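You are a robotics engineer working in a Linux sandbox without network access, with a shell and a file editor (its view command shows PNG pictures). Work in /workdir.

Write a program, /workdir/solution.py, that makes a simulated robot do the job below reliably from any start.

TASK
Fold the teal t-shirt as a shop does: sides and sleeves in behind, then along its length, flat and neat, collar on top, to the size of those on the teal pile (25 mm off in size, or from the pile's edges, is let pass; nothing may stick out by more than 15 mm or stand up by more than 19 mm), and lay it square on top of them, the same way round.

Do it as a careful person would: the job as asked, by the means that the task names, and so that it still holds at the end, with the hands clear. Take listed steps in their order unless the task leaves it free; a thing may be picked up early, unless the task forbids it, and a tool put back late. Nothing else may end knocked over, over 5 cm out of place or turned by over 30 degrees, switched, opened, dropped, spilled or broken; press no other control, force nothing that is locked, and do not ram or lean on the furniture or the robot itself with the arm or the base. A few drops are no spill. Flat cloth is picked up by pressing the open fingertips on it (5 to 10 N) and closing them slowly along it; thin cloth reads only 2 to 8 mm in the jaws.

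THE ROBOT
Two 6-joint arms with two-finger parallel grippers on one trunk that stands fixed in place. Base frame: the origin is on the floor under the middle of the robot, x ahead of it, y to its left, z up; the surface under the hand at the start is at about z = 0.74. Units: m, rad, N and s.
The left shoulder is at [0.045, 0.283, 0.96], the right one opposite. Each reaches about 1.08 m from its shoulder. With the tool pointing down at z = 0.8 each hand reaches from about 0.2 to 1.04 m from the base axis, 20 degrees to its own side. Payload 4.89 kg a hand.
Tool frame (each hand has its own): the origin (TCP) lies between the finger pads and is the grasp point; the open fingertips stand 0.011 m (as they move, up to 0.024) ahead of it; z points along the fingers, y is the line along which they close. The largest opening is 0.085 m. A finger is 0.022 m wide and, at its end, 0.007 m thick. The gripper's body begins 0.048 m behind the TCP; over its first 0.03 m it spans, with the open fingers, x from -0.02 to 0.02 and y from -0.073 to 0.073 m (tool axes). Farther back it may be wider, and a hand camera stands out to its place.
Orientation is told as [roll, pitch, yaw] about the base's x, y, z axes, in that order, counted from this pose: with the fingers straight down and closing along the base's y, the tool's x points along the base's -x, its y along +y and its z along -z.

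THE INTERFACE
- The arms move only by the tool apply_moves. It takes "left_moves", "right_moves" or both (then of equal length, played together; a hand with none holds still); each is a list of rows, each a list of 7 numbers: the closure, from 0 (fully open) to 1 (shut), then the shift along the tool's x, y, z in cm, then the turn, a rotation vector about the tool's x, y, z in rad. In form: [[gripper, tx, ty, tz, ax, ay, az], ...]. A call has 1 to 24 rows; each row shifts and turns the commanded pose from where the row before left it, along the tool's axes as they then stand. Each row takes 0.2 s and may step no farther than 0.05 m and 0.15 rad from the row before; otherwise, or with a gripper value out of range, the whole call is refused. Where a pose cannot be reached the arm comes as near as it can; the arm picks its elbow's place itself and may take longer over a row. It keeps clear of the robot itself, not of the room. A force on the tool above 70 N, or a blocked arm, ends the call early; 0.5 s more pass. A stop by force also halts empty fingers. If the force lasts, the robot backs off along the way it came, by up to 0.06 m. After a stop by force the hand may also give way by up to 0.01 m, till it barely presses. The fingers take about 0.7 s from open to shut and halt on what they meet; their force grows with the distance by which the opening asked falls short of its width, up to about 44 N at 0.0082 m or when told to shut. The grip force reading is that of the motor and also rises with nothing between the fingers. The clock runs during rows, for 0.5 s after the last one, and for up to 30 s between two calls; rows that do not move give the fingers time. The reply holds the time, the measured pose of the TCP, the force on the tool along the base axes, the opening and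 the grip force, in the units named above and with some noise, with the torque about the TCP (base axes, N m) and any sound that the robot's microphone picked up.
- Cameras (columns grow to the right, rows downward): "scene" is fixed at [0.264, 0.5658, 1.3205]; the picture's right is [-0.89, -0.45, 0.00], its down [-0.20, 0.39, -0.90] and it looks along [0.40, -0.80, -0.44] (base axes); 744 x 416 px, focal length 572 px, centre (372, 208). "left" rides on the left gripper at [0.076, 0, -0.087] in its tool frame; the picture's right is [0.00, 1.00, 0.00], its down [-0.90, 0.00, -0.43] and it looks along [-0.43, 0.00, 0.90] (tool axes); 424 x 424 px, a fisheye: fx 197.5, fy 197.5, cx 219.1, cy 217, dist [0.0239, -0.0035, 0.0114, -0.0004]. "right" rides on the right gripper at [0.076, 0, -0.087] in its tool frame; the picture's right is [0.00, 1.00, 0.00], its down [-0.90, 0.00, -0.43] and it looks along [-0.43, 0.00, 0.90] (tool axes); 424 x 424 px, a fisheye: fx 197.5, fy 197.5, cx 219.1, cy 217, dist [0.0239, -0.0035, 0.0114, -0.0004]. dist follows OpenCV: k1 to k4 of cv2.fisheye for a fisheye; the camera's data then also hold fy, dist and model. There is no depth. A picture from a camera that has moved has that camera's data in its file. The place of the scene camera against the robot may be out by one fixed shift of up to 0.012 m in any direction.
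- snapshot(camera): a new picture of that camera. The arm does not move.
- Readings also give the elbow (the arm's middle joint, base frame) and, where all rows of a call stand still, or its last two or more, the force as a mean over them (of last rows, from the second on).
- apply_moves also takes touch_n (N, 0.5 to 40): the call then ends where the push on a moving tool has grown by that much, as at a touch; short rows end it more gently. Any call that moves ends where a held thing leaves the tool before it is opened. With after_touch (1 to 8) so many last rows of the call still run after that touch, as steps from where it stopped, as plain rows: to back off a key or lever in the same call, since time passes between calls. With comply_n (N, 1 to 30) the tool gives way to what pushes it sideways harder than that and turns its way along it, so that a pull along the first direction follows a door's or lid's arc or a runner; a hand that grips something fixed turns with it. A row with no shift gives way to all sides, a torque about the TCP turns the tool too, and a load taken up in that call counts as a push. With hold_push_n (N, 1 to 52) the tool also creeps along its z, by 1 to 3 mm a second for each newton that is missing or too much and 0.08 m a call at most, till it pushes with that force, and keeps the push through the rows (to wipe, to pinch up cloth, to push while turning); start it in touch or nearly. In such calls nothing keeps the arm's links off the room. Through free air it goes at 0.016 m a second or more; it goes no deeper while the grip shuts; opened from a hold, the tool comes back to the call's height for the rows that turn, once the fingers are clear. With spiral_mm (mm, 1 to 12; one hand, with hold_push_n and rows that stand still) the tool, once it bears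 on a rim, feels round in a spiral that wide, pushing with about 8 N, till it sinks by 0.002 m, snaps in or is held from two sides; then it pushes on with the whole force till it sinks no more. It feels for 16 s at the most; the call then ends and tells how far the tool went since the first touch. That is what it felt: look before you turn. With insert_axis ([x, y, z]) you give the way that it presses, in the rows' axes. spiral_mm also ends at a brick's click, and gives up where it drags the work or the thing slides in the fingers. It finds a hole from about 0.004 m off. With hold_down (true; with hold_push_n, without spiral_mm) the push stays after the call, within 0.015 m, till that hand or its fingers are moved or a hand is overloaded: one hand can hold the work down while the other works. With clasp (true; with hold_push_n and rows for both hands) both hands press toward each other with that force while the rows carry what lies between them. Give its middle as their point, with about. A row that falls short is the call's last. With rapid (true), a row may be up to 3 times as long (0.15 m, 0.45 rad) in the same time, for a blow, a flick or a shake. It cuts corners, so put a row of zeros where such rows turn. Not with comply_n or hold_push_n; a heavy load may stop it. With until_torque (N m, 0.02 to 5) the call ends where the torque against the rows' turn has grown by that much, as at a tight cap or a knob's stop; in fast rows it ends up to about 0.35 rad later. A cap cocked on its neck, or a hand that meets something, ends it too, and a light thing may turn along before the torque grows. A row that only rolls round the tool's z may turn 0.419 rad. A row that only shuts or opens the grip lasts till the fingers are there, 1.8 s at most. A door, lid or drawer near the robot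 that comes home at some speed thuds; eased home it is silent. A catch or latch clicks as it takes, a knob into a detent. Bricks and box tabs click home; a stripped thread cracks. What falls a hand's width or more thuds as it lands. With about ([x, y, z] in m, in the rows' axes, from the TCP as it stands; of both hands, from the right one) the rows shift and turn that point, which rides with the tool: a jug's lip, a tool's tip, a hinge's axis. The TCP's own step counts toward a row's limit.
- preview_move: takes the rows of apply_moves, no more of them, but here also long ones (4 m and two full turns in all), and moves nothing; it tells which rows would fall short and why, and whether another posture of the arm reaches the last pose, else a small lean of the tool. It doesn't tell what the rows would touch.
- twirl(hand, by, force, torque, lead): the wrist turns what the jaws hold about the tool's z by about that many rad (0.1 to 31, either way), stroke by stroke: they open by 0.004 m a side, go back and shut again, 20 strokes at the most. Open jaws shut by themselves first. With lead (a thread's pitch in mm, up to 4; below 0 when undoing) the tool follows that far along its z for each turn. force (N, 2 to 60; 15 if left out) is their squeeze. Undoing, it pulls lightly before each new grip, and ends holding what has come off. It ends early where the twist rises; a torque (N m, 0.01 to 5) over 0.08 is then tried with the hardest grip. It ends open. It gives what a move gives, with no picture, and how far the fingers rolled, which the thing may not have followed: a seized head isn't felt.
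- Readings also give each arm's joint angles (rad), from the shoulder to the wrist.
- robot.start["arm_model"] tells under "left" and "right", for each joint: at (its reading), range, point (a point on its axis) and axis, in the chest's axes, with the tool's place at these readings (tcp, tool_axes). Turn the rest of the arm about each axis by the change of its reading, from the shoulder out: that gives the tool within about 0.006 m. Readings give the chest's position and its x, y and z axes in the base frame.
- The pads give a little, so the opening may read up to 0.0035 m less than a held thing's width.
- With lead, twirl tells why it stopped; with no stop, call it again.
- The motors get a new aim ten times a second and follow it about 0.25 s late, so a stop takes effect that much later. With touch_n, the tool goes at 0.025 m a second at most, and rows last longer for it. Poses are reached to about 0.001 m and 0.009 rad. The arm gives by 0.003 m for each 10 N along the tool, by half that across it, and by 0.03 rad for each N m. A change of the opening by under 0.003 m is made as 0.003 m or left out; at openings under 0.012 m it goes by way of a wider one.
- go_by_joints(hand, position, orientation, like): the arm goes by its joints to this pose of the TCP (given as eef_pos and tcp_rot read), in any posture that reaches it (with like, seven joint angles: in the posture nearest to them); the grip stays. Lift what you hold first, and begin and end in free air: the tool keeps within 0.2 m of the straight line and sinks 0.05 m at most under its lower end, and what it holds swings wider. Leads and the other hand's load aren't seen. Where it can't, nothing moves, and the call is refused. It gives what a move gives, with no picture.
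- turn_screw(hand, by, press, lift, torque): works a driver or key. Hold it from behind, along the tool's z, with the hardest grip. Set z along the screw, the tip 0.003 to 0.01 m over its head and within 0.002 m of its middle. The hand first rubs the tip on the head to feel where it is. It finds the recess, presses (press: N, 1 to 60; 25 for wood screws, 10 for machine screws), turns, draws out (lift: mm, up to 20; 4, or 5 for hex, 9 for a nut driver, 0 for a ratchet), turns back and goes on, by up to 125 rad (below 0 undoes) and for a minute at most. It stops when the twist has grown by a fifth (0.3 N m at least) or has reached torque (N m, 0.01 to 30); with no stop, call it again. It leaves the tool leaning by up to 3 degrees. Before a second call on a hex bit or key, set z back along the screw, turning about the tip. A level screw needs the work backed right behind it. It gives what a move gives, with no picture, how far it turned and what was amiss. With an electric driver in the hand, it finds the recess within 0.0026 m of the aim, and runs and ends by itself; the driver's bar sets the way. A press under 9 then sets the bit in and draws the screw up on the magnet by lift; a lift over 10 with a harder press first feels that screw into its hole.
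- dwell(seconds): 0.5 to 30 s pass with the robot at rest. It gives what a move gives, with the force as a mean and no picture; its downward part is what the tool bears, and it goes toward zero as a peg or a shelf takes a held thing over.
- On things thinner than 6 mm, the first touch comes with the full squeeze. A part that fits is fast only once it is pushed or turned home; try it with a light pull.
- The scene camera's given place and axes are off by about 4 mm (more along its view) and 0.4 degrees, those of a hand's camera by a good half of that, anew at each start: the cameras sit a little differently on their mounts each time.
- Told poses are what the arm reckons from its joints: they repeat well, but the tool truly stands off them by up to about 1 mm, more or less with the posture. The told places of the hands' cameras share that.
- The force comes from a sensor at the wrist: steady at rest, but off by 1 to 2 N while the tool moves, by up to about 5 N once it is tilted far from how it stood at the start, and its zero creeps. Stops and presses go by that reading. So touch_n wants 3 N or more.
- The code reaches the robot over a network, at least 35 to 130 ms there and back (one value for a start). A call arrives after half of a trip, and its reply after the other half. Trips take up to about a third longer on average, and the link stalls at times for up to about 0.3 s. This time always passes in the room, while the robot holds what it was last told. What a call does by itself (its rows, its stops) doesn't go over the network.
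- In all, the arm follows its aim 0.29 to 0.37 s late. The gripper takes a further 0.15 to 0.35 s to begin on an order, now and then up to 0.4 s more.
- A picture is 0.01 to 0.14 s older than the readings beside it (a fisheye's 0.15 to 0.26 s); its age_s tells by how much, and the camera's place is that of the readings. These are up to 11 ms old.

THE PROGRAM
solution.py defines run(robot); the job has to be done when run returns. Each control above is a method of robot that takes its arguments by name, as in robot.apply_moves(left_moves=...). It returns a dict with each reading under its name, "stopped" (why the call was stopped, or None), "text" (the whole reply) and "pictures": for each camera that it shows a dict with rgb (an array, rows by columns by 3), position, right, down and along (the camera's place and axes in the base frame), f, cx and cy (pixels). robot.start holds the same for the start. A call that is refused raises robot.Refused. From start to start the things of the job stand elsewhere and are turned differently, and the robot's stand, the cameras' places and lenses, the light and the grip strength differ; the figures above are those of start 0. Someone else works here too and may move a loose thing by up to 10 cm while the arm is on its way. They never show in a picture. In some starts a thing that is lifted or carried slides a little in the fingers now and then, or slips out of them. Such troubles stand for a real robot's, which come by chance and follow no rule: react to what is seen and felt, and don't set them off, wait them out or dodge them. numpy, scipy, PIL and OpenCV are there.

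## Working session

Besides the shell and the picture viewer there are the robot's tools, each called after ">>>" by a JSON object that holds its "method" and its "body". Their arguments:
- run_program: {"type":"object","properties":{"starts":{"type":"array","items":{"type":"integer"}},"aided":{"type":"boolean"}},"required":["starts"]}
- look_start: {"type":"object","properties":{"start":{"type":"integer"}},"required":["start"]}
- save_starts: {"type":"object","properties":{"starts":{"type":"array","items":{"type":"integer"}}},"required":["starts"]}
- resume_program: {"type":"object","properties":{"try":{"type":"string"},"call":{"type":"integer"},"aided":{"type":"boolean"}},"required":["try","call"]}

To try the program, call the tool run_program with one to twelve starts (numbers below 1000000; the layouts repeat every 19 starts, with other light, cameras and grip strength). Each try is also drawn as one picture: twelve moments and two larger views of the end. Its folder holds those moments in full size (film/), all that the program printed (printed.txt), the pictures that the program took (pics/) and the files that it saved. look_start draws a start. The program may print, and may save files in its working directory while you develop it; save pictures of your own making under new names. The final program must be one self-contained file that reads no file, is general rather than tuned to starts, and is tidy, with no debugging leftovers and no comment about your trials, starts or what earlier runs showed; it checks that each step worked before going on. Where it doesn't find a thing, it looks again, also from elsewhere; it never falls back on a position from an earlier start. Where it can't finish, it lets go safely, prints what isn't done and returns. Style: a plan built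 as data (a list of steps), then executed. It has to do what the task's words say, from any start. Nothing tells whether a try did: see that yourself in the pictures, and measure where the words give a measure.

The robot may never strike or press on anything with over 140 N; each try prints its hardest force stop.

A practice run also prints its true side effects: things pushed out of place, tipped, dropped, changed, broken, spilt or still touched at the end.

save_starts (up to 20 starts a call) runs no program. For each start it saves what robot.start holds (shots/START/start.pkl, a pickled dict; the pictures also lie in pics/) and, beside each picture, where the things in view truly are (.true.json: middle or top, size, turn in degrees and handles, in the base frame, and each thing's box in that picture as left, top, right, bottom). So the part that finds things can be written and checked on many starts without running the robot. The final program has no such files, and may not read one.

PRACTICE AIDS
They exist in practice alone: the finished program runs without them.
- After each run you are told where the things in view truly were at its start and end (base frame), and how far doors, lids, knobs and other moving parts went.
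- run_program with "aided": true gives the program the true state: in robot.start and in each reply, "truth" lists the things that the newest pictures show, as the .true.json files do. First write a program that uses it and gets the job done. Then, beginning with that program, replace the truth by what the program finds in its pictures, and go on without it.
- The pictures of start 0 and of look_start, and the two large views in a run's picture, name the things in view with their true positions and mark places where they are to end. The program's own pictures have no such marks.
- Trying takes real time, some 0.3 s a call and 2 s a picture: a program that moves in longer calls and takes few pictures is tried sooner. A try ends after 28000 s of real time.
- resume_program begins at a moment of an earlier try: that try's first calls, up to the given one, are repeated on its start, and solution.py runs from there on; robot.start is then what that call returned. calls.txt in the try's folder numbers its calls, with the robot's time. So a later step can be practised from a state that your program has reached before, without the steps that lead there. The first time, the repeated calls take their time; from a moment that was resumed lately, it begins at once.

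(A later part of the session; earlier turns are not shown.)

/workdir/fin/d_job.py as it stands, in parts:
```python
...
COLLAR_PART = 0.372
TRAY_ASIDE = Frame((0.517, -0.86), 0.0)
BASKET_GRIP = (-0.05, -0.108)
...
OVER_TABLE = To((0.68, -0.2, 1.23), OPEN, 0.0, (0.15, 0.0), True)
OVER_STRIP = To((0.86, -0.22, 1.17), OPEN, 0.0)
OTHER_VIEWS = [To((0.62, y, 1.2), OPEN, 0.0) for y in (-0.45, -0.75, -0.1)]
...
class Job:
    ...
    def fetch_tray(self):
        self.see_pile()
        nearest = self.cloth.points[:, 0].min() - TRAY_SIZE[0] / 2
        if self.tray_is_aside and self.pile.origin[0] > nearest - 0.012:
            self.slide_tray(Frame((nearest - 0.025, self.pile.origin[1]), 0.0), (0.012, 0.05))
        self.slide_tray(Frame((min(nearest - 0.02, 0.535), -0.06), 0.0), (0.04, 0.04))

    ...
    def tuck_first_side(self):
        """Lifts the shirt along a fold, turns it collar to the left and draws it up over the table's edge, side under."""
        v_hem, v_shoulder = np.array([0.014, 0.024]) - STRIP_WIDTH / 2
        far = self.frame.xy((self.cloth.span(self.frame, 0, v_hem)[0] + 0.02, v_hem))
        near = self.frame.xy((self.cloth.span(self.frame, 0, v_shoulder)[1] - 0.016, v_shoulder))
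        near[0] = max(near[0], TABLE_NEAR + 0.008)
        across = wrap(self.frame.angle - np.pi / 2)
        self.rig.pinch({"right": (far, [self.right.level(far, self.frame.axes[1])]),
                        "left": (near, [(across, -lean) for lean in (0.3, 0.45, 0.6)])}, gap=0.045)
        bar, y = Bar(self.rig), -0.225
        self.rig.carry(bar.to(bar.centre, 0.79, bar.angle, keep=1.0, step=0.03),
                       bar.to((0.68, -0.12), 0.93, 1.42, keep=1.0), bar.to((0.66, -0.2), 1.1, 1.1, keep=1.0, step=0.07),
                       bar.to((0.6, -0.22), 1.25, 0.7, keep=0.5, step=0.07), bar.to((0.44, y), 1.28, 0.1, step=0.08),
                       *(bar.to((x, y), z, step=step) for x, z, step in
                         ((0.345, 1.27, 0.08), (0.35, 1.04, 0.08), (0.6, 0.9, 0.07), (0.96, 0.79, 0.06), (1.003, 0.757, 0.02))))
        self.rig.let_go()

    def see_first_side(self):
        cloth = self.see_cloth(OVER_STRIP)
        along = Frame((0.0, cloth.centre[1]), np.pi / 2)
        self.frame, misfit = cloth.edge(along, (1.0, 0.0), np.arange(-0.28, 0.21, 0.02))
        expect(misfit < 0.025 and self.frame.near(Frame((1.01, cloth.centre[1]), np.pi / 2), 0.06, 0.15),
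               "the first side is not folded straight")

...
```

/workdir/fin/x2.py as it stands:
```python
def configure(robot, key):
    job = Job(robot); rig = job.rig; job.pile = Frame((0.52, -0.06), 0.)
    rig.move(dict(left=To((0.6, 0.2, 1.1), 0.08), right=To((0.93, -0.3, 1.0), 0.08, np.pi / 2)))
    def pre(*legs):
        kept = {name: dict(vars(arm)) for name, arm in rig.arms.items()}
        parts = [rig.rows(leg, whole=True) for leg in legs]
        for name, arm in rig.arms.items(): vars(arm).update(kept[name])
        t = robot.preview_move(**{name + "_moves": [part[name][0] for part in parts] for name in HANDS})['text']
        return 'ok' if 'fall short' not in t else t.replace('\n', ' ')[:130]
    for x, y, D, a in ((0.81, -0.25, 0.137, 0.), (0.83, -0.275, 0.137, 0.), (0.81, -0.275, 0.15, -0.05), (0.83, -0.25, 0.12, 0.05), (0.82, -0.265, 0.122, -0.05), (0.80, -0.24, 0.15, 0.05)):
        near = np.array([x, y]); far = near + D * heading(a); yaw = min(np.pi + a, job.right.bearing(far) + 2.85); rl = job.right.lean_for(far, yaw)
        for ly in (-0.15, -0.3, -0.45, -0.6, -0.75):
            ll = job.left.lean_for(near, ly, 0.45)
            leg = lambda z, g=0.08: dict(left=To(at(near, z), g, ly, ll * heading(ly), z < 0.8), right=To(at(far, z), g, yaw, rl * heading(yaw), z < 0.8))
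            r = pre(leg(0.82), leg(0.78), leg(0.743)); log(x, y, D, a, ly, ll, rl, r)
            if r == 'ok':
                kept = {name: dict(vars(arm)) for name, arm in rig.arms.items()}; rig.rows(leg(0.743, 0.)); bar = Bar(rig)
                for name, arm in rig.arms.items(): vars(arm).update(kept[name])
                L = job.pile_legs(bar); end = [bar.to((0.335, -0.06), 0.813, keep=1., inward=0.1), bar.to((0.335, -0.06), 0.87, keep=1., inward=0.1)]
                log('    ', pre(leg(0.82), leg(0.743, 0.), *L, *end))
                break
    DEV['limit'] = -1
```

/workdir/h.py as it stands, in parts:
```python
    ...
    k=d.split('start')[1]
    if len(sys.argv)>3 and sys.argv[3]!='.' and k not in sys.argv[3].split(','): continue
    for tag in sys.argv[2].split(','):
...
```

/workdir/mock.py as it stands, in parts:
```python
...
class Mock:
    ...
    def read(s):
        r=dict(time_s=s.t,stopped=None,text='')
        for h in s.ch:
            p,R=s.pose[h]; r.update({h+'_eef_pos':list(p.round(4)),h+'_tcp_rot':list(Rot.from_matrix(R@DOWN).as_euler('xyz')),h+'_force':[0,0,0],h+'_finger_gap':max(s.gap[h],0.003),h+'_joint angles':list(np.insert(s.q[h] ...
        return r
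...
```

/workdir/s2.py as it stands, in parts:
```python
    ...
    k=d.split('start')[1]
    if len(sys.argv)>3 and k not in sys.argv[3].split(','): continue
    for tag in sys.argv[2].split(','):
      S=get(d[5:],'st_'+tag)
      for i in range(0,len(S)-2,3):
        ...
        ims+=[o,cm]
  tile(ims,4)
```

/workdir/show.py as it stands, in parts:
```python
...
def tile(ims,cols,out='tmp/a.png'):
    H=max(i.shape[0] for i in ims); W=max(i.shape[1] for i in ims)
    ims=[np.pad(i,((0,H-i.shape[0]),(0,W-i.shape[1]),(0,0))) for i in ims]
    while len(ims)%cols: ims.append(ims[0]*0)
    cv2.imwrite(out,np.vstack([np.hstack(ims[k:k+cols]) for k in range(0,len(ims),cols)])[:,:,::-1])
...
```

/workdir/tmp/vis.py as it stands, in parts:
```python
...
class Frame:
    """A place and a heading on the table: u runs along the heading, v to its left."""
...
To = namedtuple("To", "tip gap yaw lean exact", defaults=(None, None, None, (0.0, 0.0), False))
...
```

```bash
cd /workdir && python3 - <<'E'
s=open('fin/d_job.py').read()
s=s.replace("Frame((0.517, -0.86), 0.0)","Frame((0.5, -0.86), 0.0)").replace("min(nearest - 0.02, 0.535)","min(nearest - 0.02, 0.515)")
s=s.replace("(0.96, 0.79, 0.06), (1.003, 0.757, 0.02)","(0.945, 0.79, 0.06), (0.985, 0.757, 0.02)").replace("Frame((1.01, cloth.centre[1])","Frame((0.995, cloth.centre[1])")
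s=s.replace("OVER_STRIP = To((0.86, -0.22, 1.17)","OVER_STRIP = To((0.85, -0.22, 1.17)")
open('fin/d_job.py','w').write(s)
s=open('fin/x2.py').read()
s=s.replace("Frame((0.52, -0.06), 0.)","Frame((0.485, -0.06), 0.)").replace("(0.335, -0.06)","(0.312, -0.06)")
s=s.replace("((0.81, -0.25, 0.137, 0.), (0.83, -0.275, 0.137, 0.), (0.81, -0.275, 0.15, -0.05), (0.83, -0.25, 0.12, 0.05), (0.82, -0.265, 0.122, -0.05), (0.80, -0.24, 0.15, 0.05))","((0.80, -0.25, 0.137, 0.), (0.81, -0.275, 0.137, 0.), (0.79, -0.275, 0.15, -0.05), (0.81, -0.25, 0.12, 0.05), (0.80, -0.265, 0.122, -0.05), (0.78, -0.24, 0.15, 0.05))")
open('fin/x2.py','w').write(s)
E
sed -i 's/1.015-h/0.998-h/g' dry.py; ./mk x1; python3 dry.py 7 10 | grep -v "^fold_onto"; ./mk x2
```

```text
== start 7
end 216.1000000000001
== start 10
Could not make sure that it lies neat and square on the pile: forced.
aborted
end 199.30000000000004
```

>>> {"method": "run_program", "body": {"starts": [26], "aided": true}}

```text
start 26: the program ran to its end; ended at 3 s after 13 calls; force stops 0; side effects: none; picture: runs/028_start26/film.png
truly, at the start (base frame, m): teal t-shirt middle [0.545, -0.04, 0.788], its own corners (two of the hem, then the upper outer ends) [[0.558, -0.133, 0.748], [0.525, -0.03, 0.746], [0.679, -0.112, 0.756], [0.489, -0.112, 0.745]], the middle of its top edge [0.571, 0.073, 0.748], 12% lying open; laundry basket middle [0.567, -0.03, 0.782], turned -87.0 degrees
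truly, at the end (base frame, m): teal t-shirt middle [0.545, -0.04, 0.788], its own corners (two of the hem, then the upper outer ends) [[0.558, -0.133, 0.748], [0.525, -0.03, 0.746], [0.679, -0.112, 0.756], [0.489, -0.112, 0.745]], the middle of its top edge [0.571, 0.073, 0.748], 12% lying open; laundry basket middle [0.567, -0.03, 0.782], turned -87.0 degrees
aborted
```

```bash
cd /workdir && cat runs/028_start26/log.txt | cut -c1-220; ./mk x1
```

```text
[2]   2.4 dt 2.4 ('l', [0.6, 0.2, 1.1], [0.1, 0.3, 0.1], 0.0805) ('r', [0.93, -0.3, 1.0], [0.5, 0.2, 0.0], 0.0805) 
[2] 0.8 -0.25 0.137 0.0 -0.15 0.45 0.0 ok
[3]      ok
[3] 0.81 -0.275 0.137 0.0 -0.15 0.65 0.0 ok
[4]      ok
[4] 0.79 -0.275 0.15 -0.05 -0.15 0.5 0.0 ok
[5]      ok
[5] 0.81 -0.25 0.12 0.05 -0.15 0.5 0.0 ok
[5]      ok
[6] 0.8 -0.265 0.122 -0.05 -0.15 0.5 0.0 ok
[6]      ok
[6] 0.78 -0.24 0.15 0.05 -0.15 0.45 0.0 ok
[7]      ok
[7] STEP survey 0.0
[7] ABORT
```

>>> {"method": "run_program", "body": {"starts": [26,27,29,30,31,34], "aided": true}}

```text
start 26: the program ran to its end; ended at 272 s after 139 calls; force stops 0; side effects: none; picture: runs/029_start26/film.png
truly, at the start (base frame, m): teal t-shirt middle [0.545, -0.04, 0.788], its own corners (two of the hem, then the upper outer ends) [[0.558, -0.133, 0.748], [0.525, -0.03, 0.746], [0.679, -0.112, 0.756], [0.489, -0.112, 0.745]], the middle of its top edge [0.571, 0.073, 0.748], 12% lying open; laundry basket middle [0.567, -0.03, 0.782], turned -87.0 degrees
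truly, at the end (base frame, m): teal t-shirt middle [0.622, -0.852, 0.796], its own corners (two of the hem, then the upper outer ends) [[0.723, -0.793, 0.788], [0.728, -0.899, 0.789], [0.73, -0.835, 0.784], [0.724, -0.845, 0.797]], the middle of its top edge [0.817, -0.81, 0.776], 31% lying open
truly, parts that move: label roll turns from 0 (shut) to 360 (open) degrees: 0 at the start, 0 to 0 on the way, 0 at the end

start 27: the program ran to its end; ended at 277 s after 137 calls; force stops 0; side effects: uniform basket was pushed out of place; picture: runs/029_start27/film.png
truly, at the start (base frame, m): teal t-shirt middle [0.585, -0.038, 0.788], its own corners (two of the hem, then the upper outer ends) [[0.6, -0.131, 0.748], [0.565, -0.028, 0.746], [0.721, -0.108, 0.756], [0.53, -0.111, 0.745]], the middle of its top edge [0.61, 0.075, 0.748], 12% lying open; laundry basket middle [0.607, -0.028, 0.782], turned -86.0 degrees
truly, at the end (base frame, m): teal t-shirt middle [0.625, -0.823, 0.796], its own corners (two of the hem, then the upper outer ends) [[0.744, -0.761, 0.788], [0.748, -0.868, 0.787], [0.718, -0.817, 0.795], [0.702, -0.801, 0.816]], the middle of its top edge [0.816, -0.779, 0.78], 30% lying open; folded teal t-shirt middle [0.625, -0.815, 0.773], turned -81.0 degrees; folded teal t-shirt middle [0.632, -0.81, 0.753], turned -82.0 degrees; uniform tray middle [0.623, -0.817, 0.745], turned -81.0 degrees
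truly, parts that move: label roll turns from 0 (shut) to 360 (open) degrees: 0 at the start, 0 to 0 on the way, 0 at the end
Could not put the tray back: a move was stopped or fell short.
Could not put the tray back: a move was stopped or fell short.
Could not put the tray back: a move was stopped or fell short.
Could not put the tray back: a move was stopped or fell short.
Could not put the tray back: a move was stopped or fell short.
Not done: put the tray back; put the basket back; take the hands clear

start 29: the program ran to its end; ended at 277 s after 139 calls; force stops 0; side effects: none; picture: runs/029_start29/film.png
truly, at the start (base frame, m): teal t-shirt middle [0.58, -0.017, 0.788], its own corners (two of the hem, then the upper outer ends) [[0.588, -0.111, 0.748], [0.561, -0.006, 0.746], [0.71, -0.097, 0.756], [0.52, -0.086, 0.745]], the middle of its top edge [0.613, 0.094, 0.748], 12% lying open; laundry basket middle [0.603, -0.009, 0.782], turned -90.0 degrees
truly, at the end (base frame, m): teal t-shirt middle [0.637, -0.828, 0.796], its own corners (two of the hem, then the upper outer ends) [[0.759, -0.776, 0.79], [0.743, -0.86, 0.791], [0.747, -0.83, 0.791], [0.746, -0.846, 0.799]], the middle of its top edge [0.837, -0.815, 0.768], 30% lying open
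truly, parts that move: label roll turns from 0 (shut) to 360 (open) degrees: 0 at the start, 0 to 0 on the way, 0 at the end

start 30: the program ran to its end; ended at 293 s after 156 calls; force stops 0; side effects: none; picture: runs/029_start30/film.png
truly, at the start (base frame, m): teal t-shirt middle [0.599, -0.033, 0.788], its own corners (two of the hem, then the upper outer ends) [[0.606, -0.128, 0.748], [0.58, -0.022, 0.746], [0.728, -0.115, 0.756], [0.538, -0.102, 0.745]], the middle of its top edge [0.634, 0.077, 0.748], 12% lying open; laundry basket middle [0.622, -0.026, 0.782], turned -91.0 degrees
truly, at the end (base frame, m): teal t-shirt middle [0.632, -0.789, 0.796], its own corners (two of the hem, then the upper outer ends) [[0.763, -0.687, 0.791], [0.754, -0.852, 0.79], [0.751, -0.796, 0.791], [0.696, -0.769, 0.791]], the middle of its top edge [0.821, -0.743, 0.785], 31% lying open
truly, parts that move: label roll turns from 0 (shut) to 360 (open) degrees: 0 at the start, 0 to 0 on the way, 0 at the end
Could not put the basket back: the basket is not where it should be.

start 31: the program ran to its end; ended at 282 s after 139 calls; force stops 0; side effects: uniform basket was pushed out of place; picture: runs/029_start31/film.png
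truly, at the start (base frame, m): teal t-shirt middle [0.594, -0.032, 0.788], its own corners (two of the hem, then the upper outer ends) [[0.604, -0.126, 0.748], [0.575, -0.022, 0.746], [0.725, -0.111, 0.756], [0.535, -0.102, 0.745]], the middle of its top edge [0.626, 0.079, 0.748], 12% lying open; laundry basket middle [0.617, -0.024, 0.782], turned -89.0 degrees
truly, at the end (base frame, m): teal t-shirt middle [0.63, -0.816, 0.796], its own corners (two of the hem, then the upper outer ends) [[0.778, -0.734, 0.789], [0.756, -0.887, 0.795], [0.73, -0.811, 0.812], [0.723, -0.801, 0.812]], the middle of its top edge [0.81, -0.802, 0.785], 29% lying open; uniform tray middle [0.634, -0.802, 0.745], turned -86.0 degrees
truly, parts that move: label roll turns from 0 (shut) to 360 (open) degrees: 0 at the start, 0 to 0 on the way, 0 at the end
Could not put the tray back: a move was stopped or fell short.
Could not put the tray back: a move was stopped or fell short.
Could not put the tray back: a move was stopped or fell short.
Could not put the tray back: a move was stopped or fell short.
Could not put the tray back: a move was stopped or fell short.
Not done: put the tray back; put the basket back; take the hands clear

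start 34: the program ran to its end; ended at 263 s after 139 calls; force stops 0; side effects: none; picture: runs/029_start34/film.png
truly, at the start (base frame, m): teal t-shirt middle [0.606, -0.032, 0.788], its own corners (two of the hem, then the upper outer ends) [[0.605, -0.126, 0.748], [0.588, -0.019, 0.746], [0.727, -0.125, 0.756], [0.539, -0.094, 0.745]], the middle of its top edge [0.651, 0.075, 0.748], 12% lying open; laundry basket middle [0.63, -0.026, 0.782], turned -96.0 degrees
truly, at the end (base frame, m): teal t-shirt middle [0.635, -0.827, 0.794], its own corners (two of the hem, then the upper outer ends) [[0.776, -0.741, 0.79], [0.743, -0.883, 0.803], [0.739, -0.839, 0.798], [0.712, -0.799, 0.797]], the middle of its top edge [0.829, -0.81, 0.785], 31% lying open
truly, parts that move: label roll turns from 0 (shut) to 360 (open) degrees: 0 at the start, 0 to 0 on the way, 0 at the end
```

```bash
cd /workdir; python3 - <<'E'
s=open('s2.py').read()
s=s.replace("S=get(d[5:],'st_'+tag)","S=get(d[5:],tag if tag.startswith('see') else 'st_'+tag)").replace("tile(ims,4)","tile(ims,int(sys.argv[4]) if len(sys.argv)>4 else 4)").replace("if len(sys.argv)>3 and k","if len(sys.argv)>3 and sys.argv[3]!='.' and k")
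open('s2.py','w').write(s)
E
python3 s2.py 029 see_result,home,pat . 6; for k in 26 27 29 30 31 34; do echo "== $k"; grep -E "variant|SETBACK|refused|widths|relief" runs/029_start$k/log.txt | cut -c1-250; grep "NOT ARR" runs/029_start$k/log.txt | grep -v "changed by as much" | cut -c1-330;  sed -n '/STEP fold_onto_pile/,/STEP see_result/p' runs/029_start$k/log.txt | cut -c1-200; done
```

```text
== 26
[0] variant 6 {}
[1969]   widths [0.262, 0.265, 0.265, 0.264, 0.263, 0.261, 0.261, 0.263, 0.264, 0.263, 0.264, 0.265, 0.265, 0.261]
[2179]   relief [0.021, 0.031, 0.034]
[1987] STEP fold_onto_pile 184.8
[1988] 186.5 dt 1.7 ('r', [0.951, -0.256, 0.98], [0.3, -0.8, -0.1], 0.08) 
[1997] 189.5 dt 3.0 ('l', [0.816, -0.251, 0.744], [-0.1, 1.3, 10.0], 0.0817) ('r', [0.951, -0.256, 0.74], [-2.2, -0.6, 8.9], 0.0817) 
[2033] 193.3 dt 3.8 ('l', [0.816, -0.251, 0.745], [-0.6, -0.3, 10.3], 0.0076) ('r', [0.951, -0.256, 0.74], [0.2, 1.3, 9.4], 0.0076) 
[2123] 201.4 dt 8.1 ('l', [0.366, -0.002, 0.805], [1.7, -2.4, 3.2], 0.0071) ('r', [0.366, -0.143, 0.805], [0.7, 2.8, 0.9], 0.0076) 
[2145] 203.1 dt 1.7 ('l', [0.366, -0.002, 0.805], [-0.6, 0.6, 0.3], 0.0253) ('r', [0.366, -0.143, 0.805], [0.0, -0.1, 0.4], 0.0255) 
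[2162] 204.6 dt 1.5 ('l', [0.337, 0.009, 0.87], [-0.5, 1.6, 0.6], 0.0253) ('r', [0.336, -0.145, 0.873], [-0.1, -0.3, 0.2], 0.0253) 
[2162] STEP see_result 204.6
== 27
[0] variant 12 {}
[2009]   widths [0.26, 0.256, 0.26, 0.26, 0.26, 0.258, 0.256, 0.254, 0.254, 0.256, 0.256, 0.258, 0.256, 0.254]
[2261]   relief [0.027, 0.037, 0.041]
[2441] SETBACK a move was stopped or fell short
[2446] SETBACK a move was stopped or fell short
[2450] SETBACK a move was stopped or fell short
[2455] SETBACK a move was stopped or fell short
[2433] 251.1 dt 2.2 ('r', [0.561, -0.916, 0.892], [1.0, 1.2, 0.0], 0.04) NOT ARRIVED ['right hand out of reach, approached as far as the arm can: row 7 (row 7: joint 6 at its end (1 is at the shoulder); short by 0.013 m and 0.14 rad)']
[2434] 252.0 dt 0.9 ('r', [0.562, -0.916, 0.892], [1.2, 0.9, -0.4], 0.04) NOT ARRIVED ['right hand out of reach, approached as far as the arm can: row 1 (row 1: joint 6 at its end (1 is at the shoulder); short by 0.031 m and 0.349 rad)']
[2435] 253.5 dt 1.5 ('l', [0.5, 0.4, 1.09], [0.5, -1.2, -0.7], 0.0852) ('r', [0.561, -0.917, 0.904], [0.9, 0.5, 0.1], 0.0848) NOT ARRIVED ['right hand out of reach, approached as far as the arm can: row 1 (row 1: joint 6 at its end (1 is at the shoulder); short by 0.035 m and 0.367 rad)']
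[2441] 258.7 dt 1.5 ('l', [0.5, 0.4, 1.099], [0.0, -0.2, 0.1], 0.0852) ('r', [0.56, -0.917, 0.962], [0.7, -0.1, -0.2], 0.0848) NOT ARRIVED ['right hand out of reach, approached as far as the arm can: row 1 (row 1: joint 6 at its end (1 is at the shoulder); short by 0.043 m and 0.384 rad)']
[2446] 263.6 dt 1.5 ('l', [0.5, 0.4, 1.107], [1.0, 0.0, 1.1], 0.0852) ('r', [0.56, -0.917, 0.973], [0.9, 0.3, -0.2], 0.0848) NOT ARRIVED ['right hand out of reach, approached as far as the arm can: row 1 (row 1: joint 6 at its end (1 is at the shoulder); short by 0.042 m and 0.367 rad)']
[2450] 268.8 dt 1.5 ('l', [0.5, 0.4, 1.113], [0.4, -0.3, 0.5], 0.0852) ('r', [0.56, -0.917, 0.985], [0.1, 0.6, -0.6], 0.0848) NOT ARRIVED ['right hand out of reach, approached as far as the arm can: row 1 (row 1: joint 6 at its end (1 is at the shoulder); short by 0.041 m and 0.384 rad)']
[2455] 273.7 dt 1.5 ('l', [0.5, 0.4, 1.119], [0.6, -0.4, 0.2], 0.0852) ('r', [0.56, -0.917, 0.996], [0.8, 0.0, 0.1], 0.0848) NOT ARRIVED ['right hand out of reach, approached as far as the arm can: row 1 (row 1: joint 6 at its end (1 is at the shoulder); short by 0.04 m and 0.367 rad)']
[2030] STEP fold_onto_pile 192.4
[2031] 194.1 dt 1.7 ('r', [0.951, -0.25, 0.98], [1.3, 1.2, 0.5], 0.08) 
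[2040] 197.1 dt 3.0 ('l', [0.82, -0.247, 0.744], [-1.4, 2.1, 5.7], 0.0812) ('r', [0.951, -0.25, 0.74], [-1.4, -0.3, 6.9], 0.0808) 
[2100] 202.2 dt 5.1 ('l', [0.82, -0.247, 0.743], [0.8, -0.1, 7.3], 0.008) ('r', [0.951, -0.25, 0.739], [0.8, -0.5, 7.0], 0.0076) 
[2214] 211.1 dt 8.9 ('l', [0.365, -0.009, 0.805], [1.8, 0.9, 1.9], 0.0072) ('r', [0.365, -0.145, 0.805], [1.1, 0.6, 0.3], 0.0072) 
[2233] 212.6 dt 1.5 ('l', [0.365, -0.009, 0.805], [-0.3, 0.7, -0.2], 0.0252) ('r', [0.365, -0.145, 0.805], [0.6, 0.5, 0.2], 0.0252) 
[2248] 214.1 dt 1.5 ('l', [0.336, 0.002, 0.87], [-0.6, 1.1, -1.1], 0.0252) ('r', [0.335, -0.147, 0.873], [0.2, 0.8, -0.1], 0.0252) 
[2248] STEP see_result 214.1
== 29
[0] variant 1 {'INSETS': (0.05, 0.065)}
[2020]   widths [0.256, 0.256, 0.258, 0.257, 0.257, 0.257, 0.26, 0.259, 0.258, 0.255, 0.257, 0.257, 0.259, 0.253]
[2257]   relief [0.016, 0.025, 0.027]
[2039] STEP fold_onto_pile 188.7
[2041] 190.3 dt 1.6 ('r', [0.964, -0.253, 0.98], [0.2, 0.5, 2.0], 0.0804) 
[2050] 193.3 dt 3.0 ('l', [0.821, -0.247, 0.744], [-0.9, 1.0, 3.7], 0.0809) ('r', [0.964, -0.253, 0.74], [-0.8, -0.3, 7.8], 0.0811) 
[2089] 196.9 dt 3.6 ('l', [0.821, -0.247, 0.742], [1.3, 0.1, 4.1], 0.0077) ('r', [0.964, -0.253, 0.74], [0.7, 0.6, 8.0], 0.0079) 
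[2210] 206.2 dt 9.3 ('l', [0.375, 0.004, 0.805], [2.1, -1.9, 1.1], 0.0067) ('r', [0.375, -0.145, 0.805], [0.7, 0.3, 0.8], 0.0072) 
[2226] 207.5 dt 1.3 ('l', [0.375, 0.004, 0.805], [0.4, -1.7, -0.2], 0.0252) ('r', [0.375, -0.145, 0.805], [0.0, -0.4, 0.8], 0.0252) 
[2244] 209.0 dt 1.5 ('l', [0.346, 0.015, 0.87], [0.5, -1.5, -0.3], 0.0247) ('r', [0.345, -0.146, 0.873], [0.1, -0.3, -0.3], 0.0252) 
[2244] STEP see_result 209.0
== 30
[0] variant 17 {'GAP': 0.085, 'STRIP_WIDTH': 0.27}
[1981]   widths [0.274, 0.274, 0.272, 0.272, 0.274, 0.276, 0.276, 0.276, 0.272, 0.272, 0.27, 0.272, 0.268, 0.266]
[2213]   relief [0.022, 0.034, 0.039]
[2474] SETBACK the basket is not where it should be
[2013] STEP fold_onto_pile 194.6
[2015] 196.2 dt 1.6 ('r', [0.949, -0.249, 0.98], [0.4, 0.0, 0.5], 0.0851) 
[2025] 199.2 dt 3.0 ('l', [0.798, -0.243, 0.744], [-1.1, 1.2, 7.4], 0.0851) ('r', [0.949, -0.249, 0.74], [-0.7, -1.4, 6.6], 0.0858) 
[2065] 203.0 dt 3.8 ('l', [0.798, -0.243, 0.743], [-0.1, 1.3, 7.0], 0.0084) ('r', [0.949, -0.249, 0.739], [0.9, -1.8, 8.2], 0.0073) 
[2167] 211.2 dt 8.2 ('l', [0.347, 0.012, 0.805], [1.1, 1.8, 3.7], 0.0077) ('r', [0.347, -0.145, 0.805], [1.3, -0.3, 0.5], 0.0066) 
[2184] 212.5 dt 1.3 ('l', [0.347, 0.012, 0.805], [-0.6, 1.7, 1.3], 0.0245) ('r', [0.347, -0.145, 0.805], [0.8, -0.5, 0.4], 0.0248) 
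[2198] 214.0 dt 1.5 ('l', [0.317, 0.023, 0.87], [-0.8, 1.2, 1.0], 0.0245) ('r', [0.317, -0.147, 0.873], [0.1, -0.6, -0.5], 0.0248) 
[2198] STEP see_result 214.0
== 31
[0] variant 1 {'INSETS': (0.05, 0.065)}
[1803]   preview refused
[1804]   preview refused
[2104]   widths [0.262, 0.261, 0.263, 0.263, 0.263, 0.267, 0.266, 0.266, 0.265, 0.265, 0.263, 0.265, 0.263, 0.259]
[2403]   relief [0.03, 0.039, 0.042]
[2522] SETBACK a move was stopped or fell short
[2526] SETBACK a move was stopped or fell short
[2532] SETBACK a move was stopped or fell short
[2537] SETBACK a move was stopped or fell short
[2514] 255.4 dt 2.2 ('r', [0.568, -0.893, 0.89], [-0.4, -0.1, -0.7], 0.04) NOT ARRIVED ['right hand out of reach, approached as far as the arm can: row 7 (row 7: joint 6 at its end (1 is at the shoulder); short by 0.027 m and 0.262 rad)']
[2516] 256.3 dt 0.9 ('r', [0.568, -0.893, 0.89], [0.0, 0.2, -0.1], 0.04) NOT ARRIVED ['right hand out of reach, approached as far as the arm can: row 1 (row 1: joint 6 at its end (1 is at the shoulder); short by 0.029 m and 0.367 rad)']
[2517] 258.0 dt 1.7 ('l', [0.5, 0.4, 1.09], [0.3, 0.0, -0.1], 0.0848) ('r', [0.567, -0.894, 0.902], [-0.2, 0.2, 0.3], 0.0853) NOT ARRIVED ['right hand out of reach, approached as far as the arm can: row 1 (row 1: joint 6 at its end (1 is at the shoulder); short by 0.034 m and 0.384 rad)']
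[2522] 263.4 dt 1.7 ('l', [0.5, 0.4, 1.099], [-0.6, -0.2, 0.0], 0.0848) ('r', [0.567, -0.895, 0.962], [0.0, 0.2, -0.1], 0.0853) NOT ARRIVED ['right hand out of reach, approached as far as the arm can: row 1 (row 1: joint 6 at its end (1 is at the shoulder); short by 0.042 m and 0.384 rad)']
[2526] 268.5 dt 1.6 ('l', [0.5, 0.4, 1.107], [0.1, -0.2, 0.0], 0.0848) ('r', [0.567, -0.895, 0.974], [-0.1, 0.5, -0.1], 0.0853) NOT ARRIVED ['right hand out of reach, approached as far as the arm can: row 1 (row 1: joint 6 at its end (1 is at the shoulder); short by 0.041 m and 0.384 rad)']
[2532] 273.7 dt 1.7 ('l', [0.5, 0.4, 1.114], [0.3, 0.0, 0.1], 0.0848) ('r', [0.567, -0.895, 0.985], [0.2, 0.3, -0.2], 0.0853) NOT ARRIVED ['right hand out of reach, approached as far as the arm can: row 1 (row 1: joint 6 at its end (1 is at the shoulder); short by 0.04 m and 0.384 rad)']
[2537] 278.8 dt 1.6 ('l', [0.5, 0.4, 1.119], [0.3, -0.4, -0.2], 0.0848) ('r', [0.567, -0.895, 0.996], [-0.2, 0.5, -0.5], 0.0853) NOT ARRIVED ['right hand out of reach, approached as far as the arm can: row 1 (row 1: joint 6 at its end (1 is at the shoulder); short by 0.039 m and 0.384 rad)']
[2125] STEP fold_onto_pile 195.0
[2127] 197.8 dt 2.8 ('r', [0.96, -0.245, 0.98], [-0.3, -0.4, 0.1], 0.0805) 
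[2138] 200.8 dt 3.0 ('l', [0.811, -0.236, 0.744], [-0.5, 2.3, 11.8], 0.0815) ('r', [0.96, -0.245, 0.74], [-0.3, -0.2, 3.8], 0.0808) 
[2185] 204.6 dt 3.8 ('l', [0.811, -0.236, 0.745], [0.4, 1.5, 11.0], 0.0075) ('r', [0.96, -0.245, 0.738], [0.4, 0.3, 6.9], 0.0085) 
[2322] 213.8 dt 9.2 ('l', [0.366, 0.001, 0.805], [4.5, -0.6, 0.6], 0.0073) ('r', [0.366, -0.154, 0.805], [1.1, 1.3, 1.7], 0.0075) 
[2357] 215.2 dt 1.4 ('l', [0.366, 0.001, 0.805], [3.3, 0.4, -0.1], 0.0253) ('r', [0.366, -0.154, 0.805], [0.2, 0.0, 0.0], 0.0248) 
[2388] 216.9 dt 1.7 ('l', [0.337, 0.011, 0.87], [2.8, -0.1, -1.0], 0.0253) ('r', [0.336, -0.156, 0.873], [0.2, -0.5, -0.2], 0.0248) 
[2388] STEP see_result 216.9
== 34
[0] variant 7 {'INSETS': (0.05, 0.065)}
[1912]   widths [0.27, 0.269, 0.268, 0.269, 0.269, 0.269, 0.271, 0.273, 0.272, 0.269, 0.267, 0.263, 0.263, 0.262]
[2120]   relief [0.018, 0.028, 0.03]
[1932] STEP fold_onto_pile 176.4
[1933] 178.0 dt 1.6 ('r', [0.956, -0.253, 0.98], [0.5, -0.1, 2.4], 0.0804) 
[1941] 180.8 dt 2.8 ('l', [0.801, -0.246, 0.744], [1.4, 0.3, 11.5], 0.0816) ('r', [0.956, -0.253, 0.74], [-0.3, -0.5, 8.2], 0.0813) 
[1978] 184.8 dt 4.0 ('l', [0.801, -0.246, 0.745], [-1.1, 1.0, 11.8], 0.0075) ('r', [0.956, -0.253, 0.74], [0.0, -0.8, 8.0], 0.0069) 
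[2065] 192.9 dt 8.1 ('l', [0.351, 0.006, 0.805], [1.5, -0.3, 4.5], 0.0072) ('r', [0.355, -0.155, 0.805], [1.6, 1.1, 0.4], 0.0063) 
[2090] 195.2 dt 2.3 ('l', [0.351, 0.006, 0.805], [-0.6, 0.4, 2.4], 0.0252) ('r', [0.355, -0.155, 0.805], [0.7, -0.7, 0.5], 0.0243) 
[2105] 196.6 dt 1.4 ('l', [0.322, 0.016, 0.87], [-0.2, 0.3, 1.4], 0.0252) ('r', [0.325, -0.157, 0.873], [1.0, -0.7, 0.4], 0.0243) 
[2105] STEP see_result 196.6
```

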